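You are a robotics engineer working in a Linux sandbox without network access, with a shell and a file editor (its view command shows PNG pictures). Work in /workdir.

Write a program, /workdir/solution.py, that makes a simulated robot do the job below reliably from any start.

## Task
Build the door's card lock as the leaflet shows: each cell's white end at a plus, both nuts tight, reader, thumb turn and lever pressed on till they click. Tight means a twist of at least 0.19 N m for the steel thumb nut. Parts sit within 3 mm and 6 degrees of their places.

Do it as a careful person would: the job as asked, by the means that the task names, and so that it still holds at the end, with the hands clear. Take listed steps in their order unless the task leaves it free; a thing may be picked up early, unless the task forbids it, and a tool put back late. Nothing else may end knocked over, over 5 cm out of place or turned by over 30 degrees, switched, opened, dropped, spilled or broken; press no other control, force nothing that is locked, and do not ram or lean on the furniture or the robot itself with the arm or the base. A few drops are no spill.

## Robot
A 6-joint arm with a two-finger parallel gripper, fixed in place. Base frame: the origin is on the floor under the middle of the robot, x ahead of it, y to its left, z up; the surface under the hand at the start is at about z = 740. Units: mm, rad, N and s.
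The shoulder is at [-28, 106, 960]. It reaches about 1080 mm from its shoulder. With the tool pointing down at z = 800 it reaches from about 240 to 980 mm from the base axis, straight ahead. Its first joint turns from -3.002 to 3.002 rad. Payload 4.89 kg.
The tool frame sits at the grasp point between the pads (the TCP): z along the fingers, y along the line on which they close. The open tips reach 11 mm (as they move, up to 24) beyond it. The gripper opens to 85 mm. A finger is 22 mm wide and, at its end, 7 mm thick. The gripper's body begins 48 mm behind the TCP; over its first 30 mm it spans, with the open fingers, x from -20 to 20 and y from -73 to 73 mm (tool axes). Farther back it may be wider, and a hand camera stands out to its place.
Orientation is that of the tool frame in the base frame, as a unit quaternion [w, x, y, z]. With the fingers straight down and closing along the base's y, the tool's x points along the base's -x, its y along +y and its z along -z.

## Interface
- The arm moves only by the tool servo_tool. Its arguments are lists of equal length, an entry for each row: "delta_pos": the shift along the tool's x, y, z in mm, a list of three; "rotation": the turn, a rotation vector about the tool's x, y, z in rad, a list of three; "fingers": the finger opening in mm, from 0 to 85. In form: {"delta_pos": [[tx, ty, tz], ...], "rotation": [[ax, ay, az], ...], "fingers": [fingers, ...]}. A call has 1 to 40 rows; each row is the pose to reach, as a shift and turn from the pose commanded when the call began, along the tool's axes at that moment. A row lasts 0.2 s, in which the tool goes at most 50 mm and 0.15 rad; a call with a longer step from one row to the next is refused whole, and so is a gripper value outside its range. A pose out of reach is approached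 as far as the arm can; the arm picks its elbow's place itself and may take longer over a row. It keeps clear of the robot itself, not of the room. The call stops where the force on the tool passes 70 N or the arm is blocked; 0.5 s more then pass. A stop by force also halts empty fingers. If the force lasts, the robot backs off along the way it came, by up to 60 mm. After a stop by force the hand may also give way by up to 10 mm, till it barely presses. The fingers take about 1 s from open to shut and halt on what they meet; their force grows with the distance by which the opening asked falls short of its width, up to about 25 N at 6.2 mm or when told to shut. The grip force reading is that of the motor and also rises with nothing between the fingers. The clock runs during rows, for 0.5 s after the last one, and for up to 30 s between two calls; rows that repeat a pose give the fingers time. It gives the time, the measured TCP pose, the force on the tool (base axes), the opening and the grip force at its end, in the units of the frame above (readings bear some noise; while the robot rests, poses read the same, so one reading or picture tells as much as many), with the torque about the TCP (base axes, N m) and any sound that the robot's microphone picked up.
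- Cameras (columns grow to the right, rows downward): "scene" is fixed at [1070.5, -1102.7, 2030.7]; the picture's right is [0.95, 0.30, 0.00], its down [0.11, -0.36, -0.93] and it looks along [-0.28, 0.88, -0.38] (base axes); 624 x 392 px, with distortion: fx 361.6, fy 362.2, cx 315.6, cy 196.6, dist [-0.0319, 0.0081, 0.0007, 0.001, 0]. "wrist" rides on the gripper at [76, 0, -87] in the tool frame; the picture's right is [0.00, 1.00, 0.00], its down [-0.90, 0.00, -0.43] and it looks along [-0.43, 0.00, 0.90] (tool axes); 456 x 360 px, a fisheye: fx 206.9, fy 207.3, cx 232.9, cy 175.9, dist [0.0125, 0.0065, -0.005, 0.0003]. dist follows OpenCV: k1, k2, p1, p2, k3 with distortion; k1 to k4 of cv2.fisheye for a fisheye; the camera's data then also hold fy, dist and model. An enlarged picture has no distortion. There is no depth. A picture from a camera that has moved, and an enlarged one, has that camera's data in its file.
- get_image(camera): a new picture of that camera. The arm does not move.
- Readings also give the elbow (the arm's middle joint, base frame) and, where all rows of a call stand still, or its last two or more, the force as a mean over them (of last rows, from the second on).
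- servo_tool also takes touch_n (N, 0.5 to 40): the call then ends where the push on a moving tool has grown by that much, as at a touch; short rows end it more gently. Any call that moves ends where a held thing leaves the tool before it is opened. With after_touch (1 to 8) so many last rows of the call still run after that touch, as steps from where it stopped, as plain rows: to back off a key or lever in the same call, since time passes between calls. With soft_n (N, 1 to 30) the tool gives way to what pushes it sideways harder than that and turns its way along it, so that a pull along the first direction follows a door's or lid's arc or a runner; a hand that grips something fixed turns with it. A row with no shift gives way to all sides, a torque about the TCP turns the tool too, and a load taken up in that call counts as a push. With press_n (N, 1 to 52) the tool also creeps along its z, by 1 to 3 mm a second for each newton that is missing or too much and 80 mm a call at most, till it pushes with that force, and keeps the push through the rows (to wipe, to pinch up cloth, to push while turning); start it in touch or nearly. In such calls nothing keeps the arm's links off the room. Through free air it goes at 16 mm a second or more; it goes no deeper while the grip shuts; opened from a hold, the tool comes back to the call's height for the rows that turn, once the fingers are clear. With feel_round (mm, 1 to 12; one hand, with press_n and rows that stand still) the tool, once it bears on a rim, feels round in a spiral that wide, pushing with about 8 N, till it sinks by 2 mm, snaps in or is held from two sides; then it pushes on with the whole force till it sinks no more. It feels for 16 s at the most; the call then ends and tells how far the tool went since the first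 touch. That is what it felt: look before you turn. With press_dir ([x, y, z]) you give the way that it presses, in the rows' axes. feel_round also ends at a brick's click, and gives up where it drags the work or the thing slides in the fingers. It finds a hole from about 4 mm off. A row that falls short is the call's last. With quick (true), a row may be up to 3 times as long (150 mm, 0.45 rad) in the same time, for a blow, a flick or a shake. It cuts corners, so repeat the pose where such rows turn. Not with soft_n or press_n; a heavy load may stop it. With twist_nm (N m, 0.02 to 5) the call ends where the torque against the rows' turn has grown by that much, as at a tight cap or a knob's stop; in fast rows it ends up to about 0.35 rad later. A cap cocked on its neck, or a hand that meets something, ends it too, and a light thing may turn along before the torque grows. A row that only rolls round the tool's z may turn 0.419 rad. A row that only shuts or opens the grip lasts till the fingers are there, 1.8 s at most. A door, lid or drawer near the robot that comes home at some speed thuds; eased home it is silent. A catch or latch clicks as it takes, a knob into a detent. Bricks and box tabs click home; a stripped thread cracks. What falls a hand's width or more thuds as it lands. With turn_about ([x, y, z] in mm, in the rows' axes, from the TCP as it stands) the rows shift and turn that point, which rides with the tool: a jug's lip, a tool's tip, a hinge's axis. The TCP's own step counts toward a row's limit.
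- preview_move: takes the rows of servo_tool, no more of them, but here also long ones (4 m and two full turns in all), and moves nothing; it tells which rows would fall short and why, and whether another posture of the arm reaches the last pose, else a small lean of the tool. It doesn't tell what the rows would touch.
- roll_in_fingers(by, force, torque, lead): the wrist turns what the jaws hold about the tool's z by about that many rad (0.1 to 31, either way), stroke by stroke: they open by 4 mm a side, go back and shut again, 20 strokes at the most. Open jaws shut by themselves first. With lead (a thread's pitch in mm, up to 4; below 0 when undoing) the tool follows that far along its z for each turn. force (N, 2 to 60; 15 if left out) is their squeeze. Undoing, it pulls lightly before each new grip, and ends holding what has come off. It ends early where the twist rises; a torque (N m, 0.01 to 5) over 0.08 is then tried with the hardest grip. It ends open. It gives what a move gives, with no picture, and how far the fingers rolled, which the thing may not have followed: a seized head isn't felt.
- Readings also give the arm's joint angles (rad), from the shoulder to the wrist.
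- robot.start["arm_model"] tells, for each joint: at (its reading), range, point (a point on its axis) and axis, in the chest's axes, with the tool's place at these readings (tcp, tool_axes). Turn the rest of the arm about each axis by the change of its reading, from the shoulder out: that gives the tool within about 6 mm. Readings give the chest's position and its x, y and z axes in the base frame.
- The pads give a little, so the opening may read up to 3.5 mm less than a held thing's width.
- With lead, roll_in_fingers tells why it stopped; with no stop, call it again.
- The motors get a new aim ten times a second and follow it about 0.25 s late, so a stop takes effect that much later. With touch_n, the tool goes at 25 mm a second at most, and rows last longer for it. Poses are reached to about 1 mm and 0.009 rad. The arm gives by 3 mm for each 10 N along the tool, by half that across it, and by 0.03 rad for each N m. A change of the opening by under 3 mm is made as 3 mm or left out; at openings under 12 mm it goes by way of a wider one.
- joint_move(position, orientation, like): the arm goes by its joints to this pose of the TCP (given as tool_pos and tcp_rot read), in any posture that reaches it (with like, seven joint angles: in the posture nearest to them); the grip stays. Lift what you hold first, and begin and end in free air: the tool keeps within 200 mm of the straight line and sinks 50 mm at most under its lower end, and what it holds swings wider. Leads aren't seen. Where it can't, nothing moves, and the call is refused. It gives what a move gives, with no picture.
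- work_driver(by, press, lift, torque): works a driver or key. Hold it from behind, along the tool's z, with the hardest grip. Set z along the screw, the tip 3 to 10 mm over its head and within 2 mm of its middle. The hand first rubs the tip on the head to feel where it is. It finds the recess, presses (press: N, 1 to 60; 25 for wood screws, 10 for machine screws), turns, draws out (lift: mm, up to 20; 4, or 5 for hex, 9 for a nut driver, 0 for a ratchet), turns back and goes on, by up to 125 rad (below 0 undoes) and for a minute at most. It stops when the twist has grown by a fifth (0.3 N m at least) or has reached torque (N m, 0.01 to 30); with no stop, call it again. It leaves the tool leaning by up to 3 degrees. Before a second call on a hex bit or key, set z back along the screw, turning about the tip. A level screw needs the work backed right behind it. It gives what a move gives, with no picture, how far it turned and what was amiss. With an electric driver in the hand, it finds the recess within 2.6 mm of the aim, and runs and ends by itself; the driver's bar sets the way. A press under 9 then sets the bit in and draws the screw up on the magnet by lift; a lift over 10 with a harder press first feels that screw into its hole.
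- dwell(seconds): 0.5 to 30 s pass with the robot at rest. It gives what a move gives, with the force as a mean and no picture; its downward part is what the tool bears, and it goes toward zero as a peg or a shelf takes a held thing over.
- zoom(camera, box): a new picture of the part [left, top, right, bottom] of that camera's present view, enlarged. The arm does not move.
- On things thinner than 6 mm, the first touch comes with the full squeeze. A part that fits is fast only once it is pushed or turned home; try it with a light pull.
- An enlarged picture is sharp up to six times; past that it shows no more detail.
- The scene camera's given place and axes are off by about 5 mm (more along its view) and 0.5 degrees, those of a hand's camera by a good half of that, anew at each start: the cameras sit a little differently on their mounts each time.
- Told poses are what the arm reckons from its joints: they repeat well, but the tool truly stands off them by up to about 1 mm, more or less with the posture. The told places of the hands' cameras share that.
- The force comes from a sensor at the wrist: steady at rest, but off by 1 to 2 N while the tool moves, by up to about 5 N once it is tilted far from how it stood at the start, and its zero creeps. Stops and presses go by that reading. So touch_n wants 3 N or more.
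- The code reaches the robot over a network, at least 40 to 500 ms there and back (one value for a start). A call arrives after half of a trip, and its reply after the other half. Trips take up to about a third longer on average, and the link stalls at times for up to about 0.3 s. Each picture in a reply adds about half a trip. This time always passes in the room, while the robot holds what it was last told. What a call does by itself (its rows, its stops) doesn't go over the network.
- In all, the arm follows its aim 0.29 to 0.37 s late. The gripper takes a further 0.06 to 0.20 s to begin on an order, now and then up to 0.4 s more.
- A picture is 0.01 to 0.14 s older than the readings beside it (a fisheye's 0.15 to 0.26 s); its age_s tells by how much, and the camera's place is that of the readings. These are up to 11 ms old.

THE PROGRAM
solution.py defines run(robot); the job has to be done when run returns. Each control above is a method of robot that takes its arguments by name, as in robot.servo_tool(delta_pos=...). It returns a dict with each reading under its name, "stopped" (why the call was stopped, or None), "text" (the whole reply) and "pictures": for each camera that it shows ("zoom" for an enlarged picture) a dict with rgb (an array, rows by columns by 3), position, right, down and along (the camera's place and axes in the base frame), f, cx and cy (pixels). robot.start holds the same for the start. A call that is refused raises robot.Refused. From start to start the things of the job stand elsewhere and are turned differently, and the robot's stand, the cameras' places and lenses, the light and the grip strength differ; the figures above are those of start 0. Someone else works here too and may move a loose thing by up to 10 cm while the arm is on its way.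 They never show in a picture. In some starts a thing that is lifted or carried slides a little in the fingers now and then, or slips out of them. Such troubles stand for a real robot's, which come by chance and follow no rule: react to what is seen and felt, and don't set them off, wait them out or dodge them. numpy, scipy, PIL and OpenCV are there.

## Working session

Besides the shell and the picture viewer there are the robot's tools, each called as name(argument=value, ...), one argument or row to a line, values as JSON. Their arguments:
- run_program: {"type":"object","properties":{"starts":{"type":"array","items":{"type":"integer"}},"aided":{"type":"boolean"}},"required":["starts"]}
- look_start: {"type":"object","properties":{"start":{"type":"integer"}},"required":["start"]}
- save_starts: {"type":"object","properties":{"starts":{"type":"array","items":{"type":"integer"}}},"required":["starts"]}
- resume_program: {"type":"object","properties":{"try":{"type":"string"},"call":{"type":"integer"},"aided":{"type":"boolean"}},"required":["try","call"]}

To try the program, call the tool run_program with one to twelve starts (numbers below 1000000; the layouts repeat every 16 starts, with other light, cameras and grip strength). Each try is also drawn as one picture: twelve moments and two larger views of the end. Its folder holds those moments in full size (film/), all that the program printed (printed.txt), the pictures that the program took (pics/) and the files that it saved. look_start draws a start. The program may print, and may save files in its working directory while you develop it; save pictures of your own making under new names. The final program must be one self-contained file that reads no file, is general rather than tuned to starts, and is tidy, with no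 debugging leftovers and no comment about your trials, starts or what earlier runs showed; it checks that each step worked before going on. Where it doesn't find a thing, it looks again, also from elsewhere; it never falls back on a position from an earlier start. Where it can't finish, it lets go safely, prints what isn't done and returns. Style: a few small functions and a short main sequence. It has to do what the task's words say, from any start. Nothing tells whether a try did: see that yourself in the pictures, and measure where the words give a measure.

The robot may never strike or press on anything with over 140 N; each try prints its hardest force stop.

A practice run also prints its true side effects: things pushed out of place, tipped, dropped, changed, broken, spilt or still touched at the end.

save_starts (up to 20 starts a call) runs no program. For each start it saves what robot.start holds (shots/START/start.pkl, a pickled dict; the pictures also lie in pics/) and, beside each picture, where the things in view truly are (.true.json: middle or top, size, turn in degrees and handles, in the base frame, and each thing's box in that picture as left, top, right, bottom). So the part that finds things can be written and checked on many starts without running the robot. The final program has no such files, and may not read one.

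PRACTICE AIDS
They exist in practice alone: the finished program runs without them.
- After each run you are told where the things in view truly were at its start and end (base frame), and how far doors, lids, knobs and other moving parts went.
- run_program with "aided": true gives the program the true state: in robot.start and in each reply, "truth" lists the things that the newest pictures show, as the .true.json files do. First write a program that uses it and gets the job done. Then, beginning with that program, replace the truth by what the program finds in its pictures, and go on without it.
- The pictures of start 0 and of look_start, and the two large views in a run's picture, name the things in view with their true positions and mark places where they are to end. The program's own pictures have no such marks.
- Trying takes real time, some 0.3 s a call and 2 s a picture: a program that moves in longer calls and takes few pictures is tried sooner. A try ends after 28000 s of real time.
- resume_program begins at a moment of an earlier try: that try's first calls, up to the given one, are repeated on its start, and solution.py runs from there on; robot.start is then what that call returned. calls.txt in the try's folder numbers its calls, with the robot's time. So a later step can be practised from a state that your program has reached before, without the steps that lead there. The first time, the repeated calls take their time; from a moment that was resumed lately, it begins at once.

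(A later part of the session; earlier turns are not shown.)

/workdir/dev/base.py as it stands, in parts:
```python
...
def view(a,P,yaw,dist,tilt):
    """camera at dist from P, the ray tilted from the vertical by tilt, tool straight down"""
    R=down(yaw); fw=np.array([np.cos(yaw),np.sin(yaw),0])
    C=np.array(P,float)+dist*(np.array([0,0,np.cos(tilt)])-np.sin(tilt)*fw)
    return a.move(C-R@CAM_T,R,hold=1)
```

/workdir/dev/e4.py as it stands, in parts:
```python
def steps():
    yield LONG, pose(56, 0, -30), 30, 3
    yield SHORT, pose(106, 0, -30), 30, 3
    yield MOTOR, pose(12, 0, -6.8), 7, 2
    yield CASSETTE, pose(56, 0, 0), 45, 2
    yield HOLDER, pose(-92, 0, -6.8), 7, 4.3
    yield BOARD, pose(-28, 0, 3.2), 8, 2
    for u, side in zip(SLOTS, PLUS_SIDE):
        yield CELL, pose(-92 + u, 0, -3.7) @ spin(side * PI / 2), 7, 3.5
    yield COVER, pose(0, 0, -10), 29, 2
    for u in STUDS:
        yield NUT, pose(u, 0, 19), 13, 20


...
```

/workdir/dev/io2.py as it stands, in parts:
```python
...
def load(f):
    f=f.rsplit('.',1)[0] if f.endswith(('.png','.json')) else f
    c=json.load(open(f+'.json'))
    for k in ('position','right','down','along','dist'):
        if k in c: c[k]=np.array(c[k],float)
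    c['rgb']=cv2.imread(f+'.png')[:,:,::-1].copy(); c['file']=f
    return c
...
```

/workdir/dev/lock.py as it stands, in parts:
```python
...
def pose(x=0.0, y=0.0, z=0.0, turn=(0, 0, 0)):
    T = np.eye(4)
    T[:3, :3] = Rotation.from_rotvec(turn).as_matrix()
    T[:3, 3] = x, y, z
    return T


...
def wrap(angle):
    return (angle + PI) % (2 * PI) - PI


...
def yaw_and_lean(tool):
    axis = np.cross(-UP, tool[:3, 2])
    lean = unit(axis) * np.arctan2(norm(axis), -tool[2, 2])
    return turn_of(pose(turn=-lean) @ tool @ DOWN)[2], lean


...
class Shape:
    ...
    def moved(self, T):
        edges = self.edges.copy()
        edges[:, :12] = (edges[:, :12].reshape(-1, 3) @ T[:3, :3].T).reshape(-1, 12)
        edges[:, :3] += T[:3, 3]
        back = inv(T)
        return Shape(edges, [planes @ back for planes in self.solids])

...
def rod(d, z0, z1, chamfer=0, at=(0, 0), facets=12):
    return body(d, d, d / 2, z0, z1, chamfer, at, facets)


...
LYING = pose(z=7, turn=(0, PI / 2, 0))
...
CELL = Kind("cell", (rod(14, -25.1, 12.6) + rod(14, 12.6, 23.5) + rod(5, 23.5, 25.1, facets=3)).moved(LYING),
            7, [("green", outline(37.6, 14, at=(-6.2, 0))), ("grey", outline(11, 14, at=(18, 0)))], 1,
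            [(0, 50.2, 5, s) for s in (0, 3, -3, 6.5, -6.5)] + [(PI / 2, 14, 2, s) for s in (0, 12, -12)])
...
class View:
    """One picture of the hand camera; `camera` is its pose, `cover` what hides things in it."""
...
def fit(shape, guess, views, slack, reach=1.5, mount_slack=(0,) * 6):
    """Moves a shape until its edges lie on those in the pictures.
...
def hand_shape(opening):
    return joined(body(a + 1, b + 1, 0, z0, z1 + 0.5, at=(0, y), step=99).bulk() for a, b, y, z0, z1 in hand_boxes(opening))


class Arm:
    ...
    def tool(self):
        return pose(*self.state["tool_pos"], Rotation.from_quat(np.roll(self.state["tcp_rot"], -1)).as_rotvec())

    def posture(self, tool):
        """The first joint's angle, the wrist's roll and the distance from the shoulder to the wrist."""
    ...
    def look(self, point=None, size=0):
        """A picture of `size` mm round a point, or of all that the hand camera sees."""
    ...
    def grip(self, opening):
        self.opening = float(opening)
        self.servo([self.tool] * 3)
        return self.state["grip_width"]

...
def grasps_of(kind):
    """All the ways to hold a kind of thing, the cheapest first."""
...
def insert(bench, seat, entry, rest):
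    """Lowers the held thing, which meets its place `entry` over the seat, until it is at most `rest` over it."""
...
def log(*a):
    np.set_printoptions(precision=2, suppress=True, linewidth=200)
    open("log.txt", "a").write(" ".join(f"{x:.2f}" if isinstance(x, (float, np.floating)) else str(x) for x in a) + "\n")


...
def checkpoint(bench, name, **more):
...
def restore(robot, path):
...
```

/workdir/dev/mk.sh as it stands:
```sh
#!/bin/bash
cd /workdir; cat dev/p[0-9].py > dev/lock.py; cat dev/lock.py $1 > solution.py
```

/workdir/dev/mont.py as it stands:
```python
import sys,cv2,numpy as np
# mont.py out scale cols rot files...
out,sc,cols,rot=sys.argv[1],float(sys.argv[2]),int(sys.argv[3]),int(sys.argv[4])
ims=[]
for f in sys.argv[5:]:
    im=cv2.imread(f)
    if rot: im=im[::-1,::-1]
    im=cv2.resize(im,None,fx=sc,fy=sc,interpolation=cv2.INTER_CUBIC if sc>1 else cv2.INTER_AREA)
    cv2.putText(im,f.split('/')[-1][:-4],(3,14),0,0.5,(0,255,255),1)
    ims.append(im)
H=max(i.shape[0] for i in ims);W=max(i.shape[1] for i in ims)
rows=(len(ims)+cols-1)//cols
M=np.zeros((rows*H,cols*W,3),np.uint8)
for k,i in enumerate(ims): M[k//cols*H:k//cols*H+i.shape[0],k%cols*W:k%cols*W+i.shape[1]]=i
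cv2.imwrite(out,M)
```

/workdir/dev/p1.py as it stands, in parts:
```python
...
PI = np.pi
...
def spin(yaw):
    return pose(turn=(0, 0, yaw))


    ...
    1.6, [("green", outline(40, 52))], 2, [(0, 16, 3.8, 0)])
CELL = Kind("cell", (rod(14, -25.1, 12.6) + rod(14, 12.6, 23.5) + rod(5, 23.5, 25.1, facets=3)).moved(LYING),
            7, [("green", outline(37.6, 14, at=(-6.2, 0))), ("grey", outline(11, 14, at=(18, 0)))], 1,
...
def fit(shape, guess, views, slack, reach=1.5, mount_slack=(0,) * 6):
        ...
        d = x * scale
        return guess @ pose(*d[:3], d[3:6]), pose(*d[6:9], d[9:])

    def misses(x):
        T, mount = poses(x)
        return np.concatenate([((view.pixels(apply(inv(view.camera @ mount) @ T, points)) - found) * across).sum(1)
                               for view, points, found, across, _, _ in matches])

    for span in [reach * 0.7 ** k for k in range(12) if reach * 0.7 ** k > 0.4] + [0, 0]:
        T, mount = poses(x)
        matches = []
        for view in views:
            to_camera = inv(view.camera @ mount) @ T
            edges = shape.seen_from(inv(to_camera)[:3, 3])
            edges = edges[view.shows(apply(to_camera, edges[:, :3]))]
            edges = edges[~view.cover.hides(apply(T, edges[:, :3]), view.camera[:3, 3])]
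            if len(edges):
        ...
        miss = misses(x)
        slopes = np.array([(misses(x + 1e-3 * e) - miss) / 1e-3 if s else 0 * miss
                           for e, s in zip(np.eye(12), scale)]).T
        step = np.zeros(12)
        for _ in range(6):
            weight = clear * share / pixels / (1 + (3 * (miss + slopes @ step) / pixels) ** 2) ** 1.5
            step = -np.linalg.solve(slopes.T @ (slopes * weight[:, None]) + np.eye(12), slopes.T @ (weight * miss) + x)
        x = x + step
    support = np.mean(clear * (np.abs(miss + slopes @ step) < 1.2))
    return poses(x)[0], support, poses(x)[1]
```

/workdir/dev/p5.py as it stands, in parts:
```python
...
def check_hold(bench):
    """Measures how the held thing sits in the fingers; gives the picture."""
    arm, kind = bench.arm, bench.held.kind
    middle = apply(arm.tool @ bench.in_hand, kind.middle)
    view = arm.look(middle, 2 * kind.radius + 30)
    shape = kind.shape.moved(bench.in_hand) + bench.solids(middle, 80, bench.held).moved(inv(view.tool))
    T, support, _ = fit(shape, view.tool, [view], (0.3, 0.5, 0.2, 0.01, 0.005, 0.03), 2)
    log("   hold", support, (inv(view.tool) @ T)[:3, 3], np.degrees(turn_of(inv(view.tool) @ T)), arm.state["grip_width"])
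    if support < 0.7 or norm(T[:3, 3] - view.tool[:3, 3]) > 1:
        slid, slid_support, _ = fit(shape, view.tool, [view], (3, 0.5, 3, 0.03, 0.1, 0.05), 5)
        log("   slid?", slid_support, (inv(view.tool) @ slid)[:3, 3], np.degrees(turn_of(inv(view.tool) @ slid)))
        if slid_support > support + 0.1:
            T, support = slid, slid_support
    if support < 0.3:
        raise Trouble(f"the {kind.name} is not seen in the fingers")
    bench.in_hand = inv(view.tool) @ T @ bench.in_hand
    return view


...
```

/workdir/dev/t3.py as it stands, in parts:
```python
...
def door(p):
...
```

View /workdir/pics/m.png

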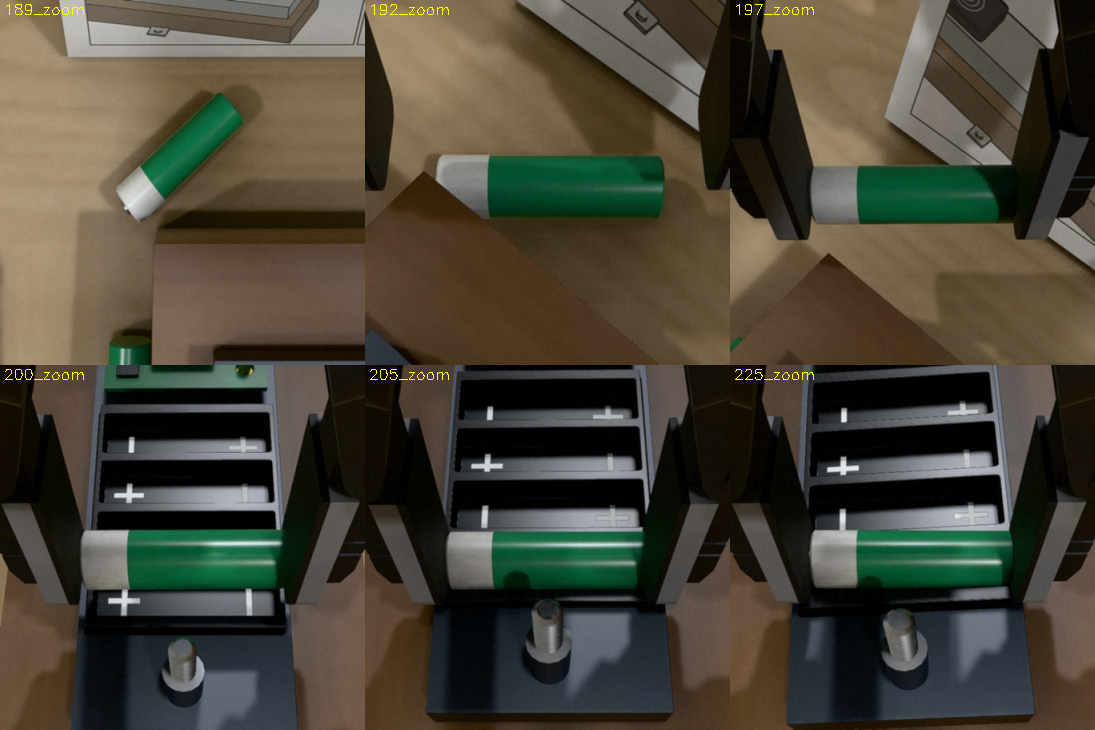

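```bash
cd /workdir
cat > dev/t10.py <<'EOF'
import sys,pickle; sys.path.insert(0,'/workdir/dev')
from lock import *
from io2 import *
np.set_printoptions(precision=2,suppress=True,linewidth=200)
d=pickle.load(open('/workdir/runs/018_start7/cp_end.pkl','rb'))
mount=d['mount']@d['mount_error']
for run,names in (('018_start7',(197,200,205,211)),):
  for n in names:
    p=load(f'/workdir/runs/{run}/pics/{n}_zoom.png')
    v=View(p,np.eye(4),mount,hand_shape(50))
    g=[g for g in grasps_of(CELL) if abs(inv(g.tool)[0,3]+4.21)<0.02 and abs(inv(g.tool)[2,3]-26.79)<0.02]
    for gg in g:
      out=[]
      for dia in (13.8,14,14.2,14.4,14.6):
        sh=(rod(dia,-25.1,12.6)+rod(dia,12.6,23.5)+rod(5,23.5,25.1,facets=3)).moved(LYING).moved(inv(gg.tool))
        T,s,_=fit(sh,np.eye(4),[v],(0.3,0.5,0.2,0.01,0.005,0.03),2)
        T2,s2,_=fit(sh,np.eye(4),[v],(3,0.5,3,0.03,0.1,0.05),5)
        print(n,dia,round(s,2),T[:3,3],round(s2,2),(T2@inv(gg.tool))[:3,3]-inv(gg.tool)[:3,3])
EOF
python dev/t10.py
```

```text
197 13.8 0.97 [0.4  0.14 0.09] 0.97 [ 1.44 -0.16 -1.15]
197 14 0.97 [0.32 0.14 0.11] 0.97 [0.36 0.05 0.24]
197 14.2 0.95 [0.24 0.16 0.16] 0.95 [-0.65  0.34  1.43]
197 14.4 0.79 [0.15 0.15 0.14] 0.94 [-0.82  0.41  2.01]
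197 14.6 0.7 [0.07 0.13 0.07] 0.82 [-2.44  0.76  3.72]
197 13.8 0.64 [ 0.4  -0.48  0.08] 0.67 [ 1.37 -2.19 -1.07]
197 14 0.66 [ 0.34 -0.5   0.09] 0.73 [ 0.13 -1.78  0.39]
197 14.2 0.64 [ 0.26 -0.24  0.14] 0.68 [-0.61 -1.48  1.42]
197 14.4 0.46 [ 0.18 -0.29  0.1 ] 0.65 [-0.8  -1.49  1.67]
197 14.6 0.39 [ 0.09 -0.34  0.03] 0.56 [-1.22 -1.44  2.2 ]
200 13.8 0.68 [0.   0.16 0.03] 0.83 [ 3.48 -0.54 -3.69]
200 14 0.66 [0.13 0.15 0.04] 0.85 [ 2.39 -0.37 -2.28]
200 14.2 0.95 [0.32 0.1  0.01] 0.94 [ 1.27 -0.17 -0.81]
200 14.4 0.94 [0.25 0.09 0.14] 0.76 [ 3.86 -0.79 -4.12]
200 14.6 0.92 [0.24 0.11 0.22] 0.8 [ 2.77 -0.58 -2.7 ]
200 13.8 0.36 [0.01 0.01 0.01] 0.58 [ 7.4   1.38 -8.2 ]
200 14 0.34 [0.15 0.02 0.01] 0.58 [ 6.35  1.07 -6.82]
200 14.2 0.64 [ 0.32  0.03 -0.01] 0.58 [ 5.33  0.8  -5.49]
200 14.4 0.64 [0.26 0.01 0.11] 0.59 [ 4.27  0.5  -4.13]
200 14.6 0.62 [0.23 0.03 0.21] 0.6 [ 3.22  0.23 -2.82]
205 13.8 0.77 [0.29 0.1  0.05] 0.96 [ 2.24 -0.42 -1.72]
205 14 0.96 [0.43 0.08 0.07] 0.96 [ 1.25 -0.18 -0.51]
205 14.2 0.96 [0.37 0.07 0.18] 0.95 [0.11 0.1  0.6 ]
205 14.4 0.88 [0.34 0.09 0.25] 0.95 [-0.63  0.39  1.75]
205 14.6 0.67 [0.2  0.09 0.11] 0.94 [-1.7   0.61  2.93]
205 13.8 0.44 [ 0.28 -0.06  0.05] 0.63 [ 2.51  1.33 -2.27]
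205 14 0.64 [ 0.44 -0.11  0.05] 0.65 [ 1.39  1.5  -0.95]
205 14.2 0.66 [ 0.38 -0.14  0.16] 0.64 [0.29 0.46 0.5 ]
205 14.4 0.53 [0.36 0.19 0.23] 0.65 [-0.88  0.19  1.96]
205 14.6 0.36 [0.21 0.37 0.08] 0.64 [-1.71  0.08  3.21]
211 13.8 0.92 [0.28 0.13 0.08] 0.92 [0.36 0.27 0.08]
211 14 0.91 [0.26 0.14 0.13] 0.96 [-0.29  0.5   1.03]
211 14.2 0.8 [0.33 0.17 0.16] 0.92 [-1.39  0.78  2.21]
211 14.4 0.77 [0.44 0.18 0.19] 0.84 [-1.73  0.8   2.8 ]
211 14.6 0.71 [0.54 0.13 0.21] 0.71 [-1.95  0.77  3.46]
211 13.8 0.62 [0.28 0.06 0.07] 0.66 [ 0.59  0.72 -0.18]
211 14 0.61 [0.19 0.21 0.12] 0.66 [-0.52  0.44  1.23]
211 14.2 0.48 [0.33 0.07 0.16] 0.67 [-1.6   0.39  2.57]
211 14.4 0.45 [ 0.45 -0.08  0.17] 0.71 [-2.62 -0.52  3.98]
211 14.6 0.42 [ 0.55 -0.11  0.2 ] 0.57 [-2.25 -0.72  3.74]
```

```bash
cd /workdir && python - <<'EOF'
s=open('dev/p1.py').read()
s=s.replace("(rod(14, -25.1, 12.6) + rod(14, 12.6, 23.5)","(rod(14.1, -25.1, 12.6) + rod(14.1, 12.6, 23.5)")
s=s.replace("for span in [reach * 0.7 ** k for k in range(12) if reach * 0.7 ** k > 0.4] + [0, 0]:","for span in [reach * 0.7 ** k for k in range(12) if reach * 0.7 ** k > 0.5] + [0.5, 0.5]:")
s=s.replace("(np.abs(miss + slopes @ step) < 1.2)","(np.abs(miss + slopes @ step) < 0.6 * pixels)")
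open('dev/p1.py','w').write(s)
s=open('dev/p5.py').read()
s=s.replace("""    if support < 0.7 or norm(T[:3, 3] - view.tool[:3, 3]) > 1:""","""    if support < 0.6 or norm(T[:3, 3] - view.tool[:3, 3]) > 1:""")
s=s.replace("if slid_support > support + 0.1:","if slid_support > support + 0.2:")
open('dev/p5.py','w').write(s)
s=open('dev/e4.py').read()
s=s.replace("spin(side * PI / 2), 7, 3.5","spin(side * PI / 2), 7, 4.3")
open('dev/e4.py','w').write(s)
EOF
bash dev/mk.sh dev/e4.py; python dev/t10.py | head -15
```

```text
197 13.8 0.99 [0.4  0.13 0.08] 0.99 [ 1.33 -0.16 -0.99]
197 14 0.99 [0.32 0.14 0.12] 0.99 [0.33 0.07 0.29]
197 14.2 0.99 [0.24 0.15 0.17] 0.99 [-0.64  0.34  1.47]
197 14.4 0.84 [0.15 0.15 0.16] 0.99 [-1.08  0.39  1.94]
197 14.6 0.75 [0.06 0.13 0.11] 0.91 [-1.85  0.7   3.35]
197 13.8 0.68 [ 0.39 -0.47  0.08] 0.74 [ 1.5  -2.22 -1.29]
197 14 0.68 [ 0.33 -0.49  0.11] 0.76 [ 0.08 -1.75  0.42]
197 14.2 0.68 [ 0.26 -0.28  0.14] 0.77 [-0.64 -1.47  1.46]
197 14.4 0.52 [ 0.18 -0.3   0.12] 0.74 [-0.45 -1.6   1.27]
197 14.6 0.42 [ 0.09 -0.34  0.06] 0.64 [-1.53 -1.37  2.36]
200 13.8 0.69 [0.03 0.16 0.02] 0.85 [ 3.39 -0.56 -3.59]
200 14 0.79 [0.17 0.14 0.02] 0.95 [ 2.33 -0.39 -2.22]
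200 14.2 0.96 [0.33 0.09 0.01] 0.96 [ 1.24 -0.19 -0.79]
200 14.4 0.96 [0.26 0.08 0.13] 0.83 [ 2.97 -0.86 -3.15]
200 14.6 0.95 [0.2  0.1  0.23] 0.88 [ 2.26 -0.72 -2.18]
```

resume_program(
  try="017_start7",
  call=152,
)

```text
start 7: the program ran to its end; ended at 681 s after 108 calls; force stops 0; side effects: lock nut1 is still touched; picture: runs/019_start7/film.png
truly, at the start (base frame, mm): long spindle middle [694.0, -336.0, 783.0], turned -81.0 degrees; short spindle middle [701.0, -379.0, 777.0], turned -81.0 degrees; spring cassette middle [530.0, -405.0, 746.0], turned 114.0 degrees; clutch motor middle [533.0, -283.0, 750.0], turned 72.0 degrees; circuit board middle [508.0, 255.0, 746.0], turned -172.0 degrees; cell holder middle [503.0, 151.0, 745.0], turned 75.0 degrees; green cell middle [651.0, 199.0, 747.0], turned -55.0 degrees; green cell middle [809.0, 199.0, 747.0], turned 26.0 degrees; green cell middle [714.0, 93.0, 747.0], turned -180.0 degrees; green cell middle [793.0, 77.0, 747.0], turned 131.0 degrees; lock cover middle [495.0, -71.0, 754.0], turned -88.0 degrees; nylon bush middle [584.0, 145.0, 744.0], turned -75.0 degrees; steel thumb nut middle [628.0, 72.0, 747.0], turned 137.0 degrees; steel thumb nut middle [600.0, -125.0, 747.0], turned -66.0 degrees; card reader middle [448.0, -413.0, 747.0], turned -87.0 degrees; thumb turn middle [611.0, -253.0, 754.0], turned 83.0 degrees
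truly, at the end (base frame, mm): long spindle middle [715.0, -146.0, 798.0], turned 0.0 degrees; short spindle middle [715.0, -196.0, 791.0], turned 0.0 degrees; circuit board middle [715.0, -61.0, 799.0], turned 90.0 degrees; cell holder middle [715.0, 2.0, 788.0], turned -90.0 degrees; green cell middle [716.0, 11.0, 793.0], turned -180.0 degrees; green cell middle [715.0, -7.0, 793.0], turned 0.0 degrees; green cell middle [715.0, -25.0, 793.0], turned -180.0 degrees; green cell middle [716.0, 29.0, 793.0], turned 0.0 degrees; lock cover middle [715.0, -90.0, 795.0], turned -90.0 degrees; nylon bush middle [584.0, 145.0, 744.0], turned -75.0 degrees; steel thumb nut middle [628.0, 72.0, 747.0], turned 137.0 degrees; steel thumb nut middle [715.0, 56.0, 822.0], turned -60.0 degrees; card reader middle [448.0, -413.0, 747.0], turned -87.0 degrees; thumb turn middle [611.0, -253.0, 754.0], turned 83.0 degrees; lever handle middle [657.0, -432.0, 791.0], turned -81.0 degrees; cell rest middle [724.0, 205.0, 744.0], turned -82.0 degrees
```

```bash
cd /workdir && cat runs/019_start7/log.txt | grep -v drift | tail -100; cut -c1-400 runs/019_start7/texts.txt | tail -6; ls runs/019_start7/pics | grep png | tail -12
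```

```text
cpu 1.07 9546.71
CHECKPOINT 6 call 152
inspect cell 0.77 [ 0.02 -0.69  0.01]
grasp [-4.21  0.   26.79] 41.09 -90.02
pregrasp cell 0.73 [ 0.14  0.08 -0.14] z -0.17 tilt 0.19
   grip 50.30 50.20 [-0.6, -0.5, 0.1] [-0.2   0.04 -0.19]
   hold 0.98 [-0.05  0.16  0.05] [ 0.18 -0.01 -0.17] 50.30
   hold 0.92 [-0.09  0.08 -0.11] [ 0.15 -0.06  0.24] 50.30
   gap [-0.62  0.14  9.74] [ 0.16  0.07 -0.16] [-0.6, -0.5, -0.4] 426.90
   gap [-0.32  0.05  2.34] [ 0.16  0.07 -0.16] [-0.6, -0.6, 0.6] 429.70
   gap [-0.32  0.05  2.34] [ 0.16  0.07 -0.16] [-0.6, -0.6, 0.6] 429.70
   hold 0.96 [ 0.17  0.03 -0.  ] [0.14 0.04 0.09] 50.30
   height 2.48
   verify 0.86 [-0.54  0.12  0.92] [ 0.    1.35 -1.29] 1.51
cpu 5.89 9582.91
CHECKPOINT 7 call 170
inspect cell 0.74 [ 0.13 -0.08  0.05]
   again 0.75 [ 0.14 -0.08  0.05]
grasp [ 0.   -0.   25.94] 34.87 -90.02
pregrasp cell 0.81 [0.03 0.27 0.05] z 0.07 tilt 0.07
   grip 50.30 50.20 [-0.8, -0.1, 0.4] [0.13 0.13 0.31]
   hold 0.98 [-0.12 -0.22  0.11] [-0.17 -0.03  0.14] 50.30
   hold 0.93 [ 0.11 -0.03 -0.07] [-0.14  0.02 -0.22] 50.30
   gap [ 0.27 -0.18 10.13] [ 0.14 -0.15 -0.16] [-1.2, -0.5, 0.3] 471.60
   gap [-0.1  -0.18  7.82] [ 0.14  0.01 -0.16] [-1.1, -0.1, 0.5] 473.50
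   feel round
   gap [-0.67  0.62  3.32] [0.14 0.17 0.  ] [-1.6, -0.5, 1.4] 481.80
   hold 0.89 [-0.04 -0.02 -0.03] [-0.21 -0.02 -0.27] 50.30
   height 3.63
   verify 0.84 [-1.3  -1.08  1.99] [0.   1.32 1.17] 2.56
   verify 0.87 [-0.59 -0.58  0.88] [ 0.   -1.42  0.  ] 1.50
cpu 13.98 9635.95
CHECKPOINT 8 call 192
inspect cell 0.76 [0.6  0.21 0.03]
grasp [ 0.    0.   25.94] -64.01 -90.02
pregrasp cell 0.86 [-0.22 -0.33 -0.3 ] z -0.28 tilt 0.13
   grip 50.30 50.20 [-0.7, 0.1, 2.8] [-0.18 -0.   -0.74]
   hold 0.99 [-0.19  0.12  0.04] [ 0.09 -0.05  0.08] 50.30
   hold 0.86 [-0.08  0.03 -0.09] [ 0.24 -0.03  0.4 ] 50.30
   gap [0.15 0.09 9.05] [ 0.15  0.01 -0.32] [-0.8, -0.6, 0.2] 524.00
   gap [ 0.47 -0.01  2.55] [ 0.15  0.17 -0.32] [-0.4, -0.1, 0.7] 526.60
   gap [ 0.47 -0.01  2.55] [ 0.15  0.17 -0.32] [-0.4, -0.1, 0.7] 526.60
   hold 0.98 [ 0.15  0.09 -0.  ] [ 0.1   0.04 -0.19] 50.30
   height 2.62
   verify 0.90 [0.44 0.51 1.27] [-0.    0.12  0.11] 1.33
cpu 20.19 9672.10
CHECKPOINT 9 call 209
inspect cell 0.75 [-0.34 -0.39  0.01]
grasp [-6.5  -0.   25.94] -90.51 -90.02
pregrasp cell 0.89 [0.08 0.06 0.08] z 0.07 tilt 0.02
   grip 50.30 50.20 [-0.8, -0.6, 0.2] [-0.3  -0.15 -0.49]
   hold 0.98 [-0.07 -0.24 -0.03] [-0.07 -0.03 -0.4 ] 50.30
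   hold 0.96 [ 0.02 -0.07  0.01] [-0.11  0.01 -0.28] 50.30
   gap [-0.34  0.8   9.85] [ 0.01 -0.16 -0.  ] [-0.6, -0.4, -0.3] 559.70
   gap [-0.24  0.9   7.35] [ 0.01 -0.16 -0.  ] [-0.9, -0.3, -0.1] 561.70
   feel round
   gap [0.35 0.87 4.86] [-0.08 -1.54  1.37] [-3.6, -3.2, 8.7] 579.40
   gap [0.35 0.87 4.86] [-0.08 -1.54  1.37] [-3.6, -3.2, 8.7] 579.40
   gap [0.4  1.08 4.99] [ 0.16 -1.62  1.21] [-0.1, -1.4, 0.5] 581.10
   feel round
   gap [-0.61  1.92  4.16] [-0.   -1.62  3.16] [1.2, 1.4, 6.9] 598.90
   hold 0.96 [-0.02 -0.01 -0.11] [-0.02 -0.03  0.4 ] 50.30
   height 5.00
   verify 0.88 [ 0.09 -0.09  0.25] [-0.   -0.64  0.28] 0.53
cpu 26.56 9765.30
CHECKPOINT 10 call 229
inspect lock cover 0.99 [ 0.62  0.11 -0.06]
grasp [ 0.   0.  23.7] -87.93 -90.02
pregrasp lock cover 1.00 [-0.87 -0.24 -0.29] z -0.31 tilt 0.19
   grip 66.00 66 [-0.4, -0.4, 0.1] [-0.47 -0.78 -0.31]
   hold 0.96 [-0.33 -0.07  0.1 ] [-0.    0.22 -0.13] 66.00
   hold 0.97 [ 0.1  -0.    0.05] [-0.01  0.03  0.04] 66.00
   gap [ 0.42  0.12 32.14] [0.35 0.18 0.04] [-0.3, -0.2, -3.0] 634.70
   gap [-0.12  0.32 -0.06] [0.35 0.02 0.04] [-0.9, -0.8, -0.4] 640.60
   gap [-0.12  0.32 -0.06] [0.35 0.02 0.04] [-0.9, -0.8, -0.4] 640.60
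   hold 0.86 [ 0.09  0.03 -0.06] [-0.05  0.04 -0.03] 66.00
   height 0.68
   verify 1.00 [-0.23  0.2   0.38] [-0.07 -0.07  0.08] 0.63
cpu 32.80 9802.53
CHECKPOINT 11 call 246
inspect thumb nut 1.00 [-0.1  -0.29  0.26]
grasp [ 0.   -0.   28.12] -21.11 -15.02
pregrasp thumb nut 0.96 [-0.27  0.26  0.02] z 0.28 tilt 0.09
   grip 26.90 26.10 [-0.8, -0.3, 0.6] [ 0.07  0.26 -0.21]
   hold 0.99 [ 0.07 -0.12 -0.02] [ 0.03  0.01 -0.18] 26.90
   hold 0.96 [-0.02  0.03 -0.02] [-0.07  0.02 -0.04] 26.90
   gap [ 0.05  0.02 16.14] [-0.06  0.17 -0.26] [-1.0, -0.1, -0.3] 676.90
   gap [0.1  0.11 6.94] [-0.06  0.17 -0.26] [-0.8, -0.3, 0.4] 679.60
   gap [0.1  0.11 6.94] [-0.06  0.17 -0.26] [-0.8, -0.3, 0.4] 679.60
   hold 0.94 [ 0.21 -0.01  0.06] [0.02 0.03 0.02] 26.90
   height 6.51
CHECKPOINT nut call 260
255 zoom [('camera', 'wrist')] None None None None 
256 servo_tool [] [714.7, 56.3, 859.7] [-0.8, -0.6, -0.6] [0.07, -0.13, 0.0] 26.9 
257 zoom [('camera', 'wrist')] None None None None 
258 servo_tool [] [715.3, 56.0, 853.1] [-1.0, -0.1, -0.3] [-0.01, -0.15, 0.01] 26.9 
259 servo_tool [('touch_n', 4)] [715.4, 56.0, 843.9] [-0.8, -0.3, 0.4] [0.01, -0.15, 0.0] 26.9 stopped in row 9: the force on the tool changed by as much as was asked; the commanded pose now lies on the row's line, as far along as the tool got
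260 zoom [('camera', 'wrist')] None None None None 
272_zoom.png
274_zoom.png
276_zoom.png
281_zoom.png
284_zoom.png
287_zoom.png
290_zoom.png
292_zoom.png
294_zoom.png
300_zoom.png
302_zoom.png
305_zoom.png
```

```bash
cd /workdir
cat > dev/e5.py <<'EOF'


def run(robot):
    bench, _ = restore(robot, "/workdir/runs/019_start7/cp_nut.pkl")
    arm = bench.arm
    seat = bench.door.pose @ pose(-146, 0, 19)
    for k in range(4):
        arm.state = arm.robot.roll_in_fingers(by=31, force=15, torque=0.26, lead=1.0)
        log(arm.state["text"])
        log("tool z over seat", (inv(seat) @ arm.tool)[:3, 3], arm.posture(arm.tool))
        arm.look(seat[:3, 3], 90)
        if arm.state["stopped"]:
            break
    checkpoint(bench, "rolled")
EOF
bash dev/mk.sh dev/e5.py
```

```text
(no output)
```

resume_program(
  try="019_start7",
  call=260,
)

```text
start 7: the program ran to its end; ended at 849 s after 6 calls; force stops 0; side effects: none; picture: runs/020_start7/film.png
truly, at the start (base frame, mm): long spindle middle [694.0, -336.0, 783.0], turned -81.0 degrees; short spindle middle [701.0, -379.0, 777.0], turned -81.0 degrees; spring cassette middle [530.0, -405.0, 746.0], turned 114.0 degrees; clutch motor middle [533.0, -283.0, 750.0], turned 72.0 degrees; circuit board middle [508.0, 255.0, 746.0], turned -172.0 degrees; cell holder middle [503.0, 151.0, 745.0], turned 75.0 degrees; green cell middle [651.0, 199.0, 747.0], turned -55.0 degrees; green cell middle [809.0, 199.0, 747.0], turned 26.0 degrees; green cell middle [714.0, 93.0, 747.0], turned -180.0 degrees; green cell middle [793.0, 77.0, 747.0], turned 131.0 degrees; lock cover middle [495.0, -71.0, 754.0], turned -88.0 degrees; nylon bush middle [584.0, 145.0, 744.0], turned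 -75.0 degrees; steel thumb nut middle [628.0, 72.0, 747.0], turned 137.0 degrees; steel thumb nut middle [600.0, -125.0, 747.0], turned -66.0 degrees; card reader middle [448.0, -413.0, 747.0], turned -87.0 degrees; thumb turn middle [611.0, -253.0, 754.0], turned 83.0 degrees
truly, at the end (base frame, mm): long spindle middle [715.0, -146.0, 798.0], turned 0.0 degrees; short spindle middle [715.0, -196.0, 791.0], turned 0.0 degrees; circuit board middle [715.0, -61.0, 799.0], turned 90.0 degrees; cell holder middle [715.0, 2.0, 788.0], turned -90.0 degrees; green cell middle [716.0, 11.0, 793.0], turned -180.0 degrees; green cell middle [715.0, -7.0, 793.0], turned 0.0 degrees; green cell middle [715.0, -25.0, 793.0], turned -180.0 degrees; green cell middle [716.0, 29.0, 793.0], turned 0.0 degrees; lock cover middle [715.0, -90.0, 795.0], turned -90.0 degrees; nylon bush middle [584.0, 145.0, 744.0], turned -75.0 degrees; steel thumb nut middle [628.0, 72.0, 747.0], turned 137.0 degrees; steel thumb nut middle [715.0, 56.0, 816.0], turned -91.0 degrees; card reader middle [448.0, -413.0, 747.0], turned -87.0 degrees; thumb turn middle [611.0, -253.0, 754.0], turned 83.0 degrees; lever handle middle [657.0, -432.0, 791.0], turned -81.0 degrees; cell rest middle [724.0, 205.0, 744.0], turned -82.0 degrees
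```

```bash
cd /workdir && cat runs/020_start7/log.txt | grep -v -e ^chest -e ^elbow; cat runs/020_start7/printed.txt; python dev/mont.py pics/m.png 0.8 3 1 runs/020_start7/pics/*_zoom.png
```

```text
clock: 746.1
tool_pos: [715.0, 56.3, 842.2]
tcp_rot: [0.003, 0.977, 0.212, 0.006]
force: [-0.6, -0.3, 0.1]
mean force: [-0.61, -0.29, -0.09]
ft_torque: [0.03, -0.1, -0.01]
grip_width: 40.8
grip_force: 0.0
joint angles: [-0.119, 0.565, 0.0, 1.653, 2.231, 1.573, 2.595]
fingers rolled: 18.151
strokes: 7
tool z over seat [-0.26 -0.5  33.27] (np.float64(-0.11886399004690396), np.float64(2.5953605743612673), np.float64(554.2764464114376))
clock: 810.4
tool_pos: [714.8, 55.9, 839.7]
tcp_rot: [0.004, 0.977, 0.211, 0.003]
force: [-0.5, -0.1, -0.1]
mean force: [-0.49, 0.1, -0.09]
ft_torque: [0.01, -0.08, -0.01]
grip_width: 40.8
grip_force: 0.0
joint angles: [-0.119, 0.571, 0.0, 1.649, 2.227, 1.576, 2.597]
fingers rolled: 15.708
strokes: 6
tool z over seat [ 0.13 -0.7  30.77] (np.float64(-0.11806431998595254), np.float64(2.5981040998186637), np.float64(554.9776279360586))
clock: 848.0
tool_pos: [715.6, 56.1, 838.7]
tcp_rot: [0.006, 0.2, 0.98, -0.004]
force: [-0.9, 0.0, -0.3]
mean force: [-0.87, 0.09, -0.37]
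ft_torque: [-0.01, -0.15, -0.01]
grip_width: 40.5
grip_force: 0.0
joint angles: [-0.117, 0.572, 0.0, 1.649, 2.234, 1.58, 0.288]
fingers rolled: 4.643
strokes: 4
stopped: the twist at the wrist rose to the torque asked for
tool z over seat [-0.07  0.1  29.77] (np.float64(-0.11634580036226233), np.float64(0.2862377461920282), np.float64(554.9624277801656))
CHECKPOINT rolled call 266
```

View /workdir/pics/m.png

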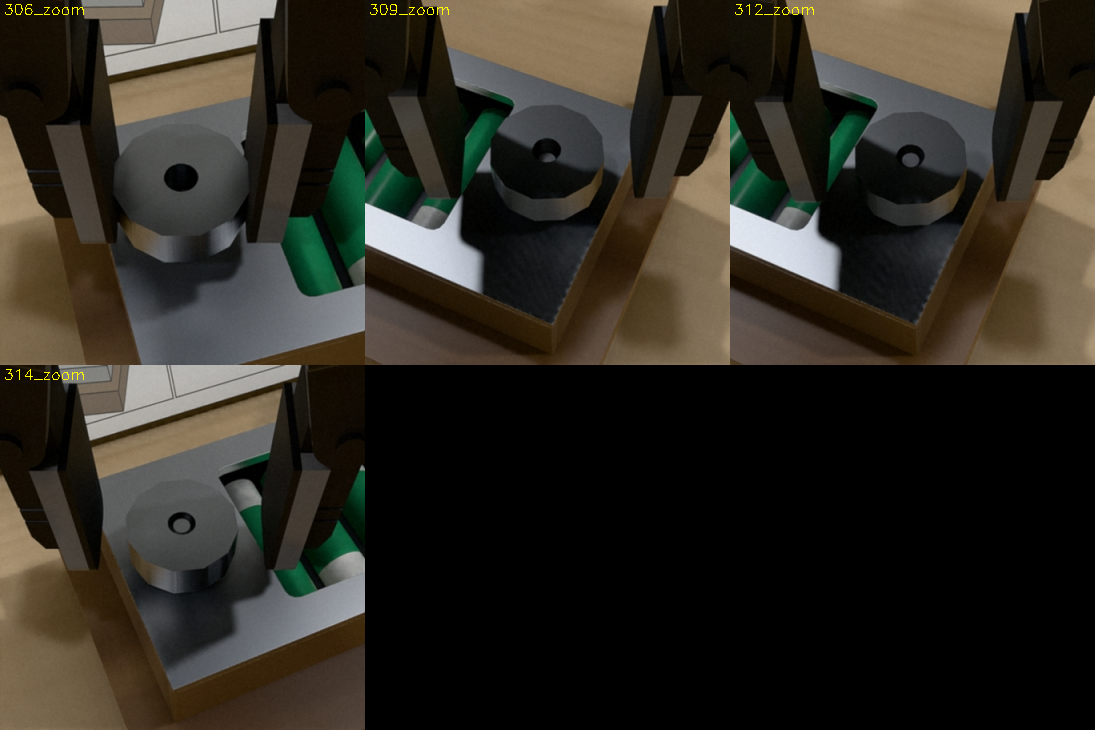

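```bash
cd /workdir && cat > dev/e5.py <<'EOF'


def run(robot):
    bench, _ = restore(robot, "/workdir/runs/020_start7/cp_rolled.pkl")
    arm = bench.arm
    seat = bench.door.pose @ pose(-146, 0, 19)
    arm.look(seat[:3, 3], 90)
    log([t for t in arm.robot.truth if "nut" in str(t)])
    arm.grip(0)
    arm.state = arm.robot.dwell(seconds=0.5)
    log(arm.state["ft_torque"], arm.state["grip_width"], arm.state["grip_force"])
    y0 = yaw_and_lean(arm.tool)[0]
    for k in range(40):
        arm.state = arm.robot.servo_tool(delta_pos=[[0, 0, 0]] * 2, rotation=[[0, 0, 0.025]] * 2, fingers=[0, 0])
        log(k, round(wrap(y0 - yaw_and_lean(arm.tool)[0]), 3), arm.state["ft_torque"], arm.state["force"], arm.state["grip_width"], [l for l in arm.state["text"].split("\n") if "sound" in l or "crack" in l or "stopped" in l], list(arm.state))
        if k % 13 == 0:
            arm.look(seat[:3, 3], 90)
            log([t for t in arm.robot.truth if "nut" in str(t)][-1])
EOF
bash dev/mk.sh dev/e5.py
```

```text
(no output)
```

resume_program(
  try="020_start7",
  call=266,
  aided=true,
)

```text
start 7: the program ran to its end; ended at 917 s after 47 calls; force stops 0; side effects: lock nut1 is still touched; picture: runs/021_start7/film.png
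truly, at the start (base frame, mm): long spindle middle [694.0, -336.0, 783.0], turned -81.0 degrees; short spindle middle [701.0, -379.0, 777.0], turned -81.0 degrees; spring cassette middle [530.0, -405.0, 746.0], turned 114.0 degrees; clutch motor middle [533.0, -283.0, 750.0], turned 72.0 degrees; circuit board middle [508.0, 255.0, 746.0], turned -172.0 degrees; cell holder middle [503.0, 151.0, 745.0], turned 75.0 degrees; green cell middle [651.0, 199.0, 747.0], turned -55.0 degrees; green cell middle [809.0, 199.0, 747.0], turned 26.0 degrees; green cell middle [714.0, 93.0, 747.0], turned -180.0 degrees; green cell middle [793.0, 77.0, 747.0], turned 131.0 degrees; lock cover middle [495.0, -71.0, 754.0], turned -88.0 degrees; nylon bush middle [584.0, 145.0, 744.0], turned -75.0 degrees; steel thumb nut middle [628.0, 72.0, 747.0], turned 137.0 degrees; steel thumb nut middle [600.0, -125.0, 747.0], turned -66.0 degrees; card reader middle [448.0, -413.0, 747.0], turned -87.0 degrees; thumb turn middle [611.0, -253.0, 754.0], turned 83.0 degrees
truly, at the end (base frame, mm): circuit board middle [715.0, -61.0, 799.0], turned 90.0 degrees; cell holder middle [715.0, 2.0, 788.0], turned -90.0 degrees; green cell middle [716.0, 11.0, 793.0], turned -180.0 degrees; green cell middle [715.0, -7.0, 793.0], turned 0.0 degrees; green cell middle [715.0, -25.0, 793.0], turned -180.0 degrees; green cell middle [716.0, 29.0, 793.0], turned 0.0 degrees; lock cover middle [715.0, -90.0, 795.0], turned -90.0 degrees; nylon bush middle [584.0, 145.0, 744.0], turned -75.0 degrees; steel thumb nut middle [628.0, 72.0, 747.0], turned 137.0 degrees; steel thumb nut middle [715.0, 56.0, 816.0], turned -98.0 degrees; card reader middle [448.0, -413.0, 747.0], turned -87.0 degrees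; thumb turn middle [611.0, -253.0, 754.0], turned 83.0 degrees; lever handle middle [657.0, -432.0, 791.0], turned -81.0 degrees; cell rest middle [724.0, 205.0, 744.0], turned -82.0 degrees; leaflet middle [924.0, -90.0, 873.0], turned -90.0 degrees
```

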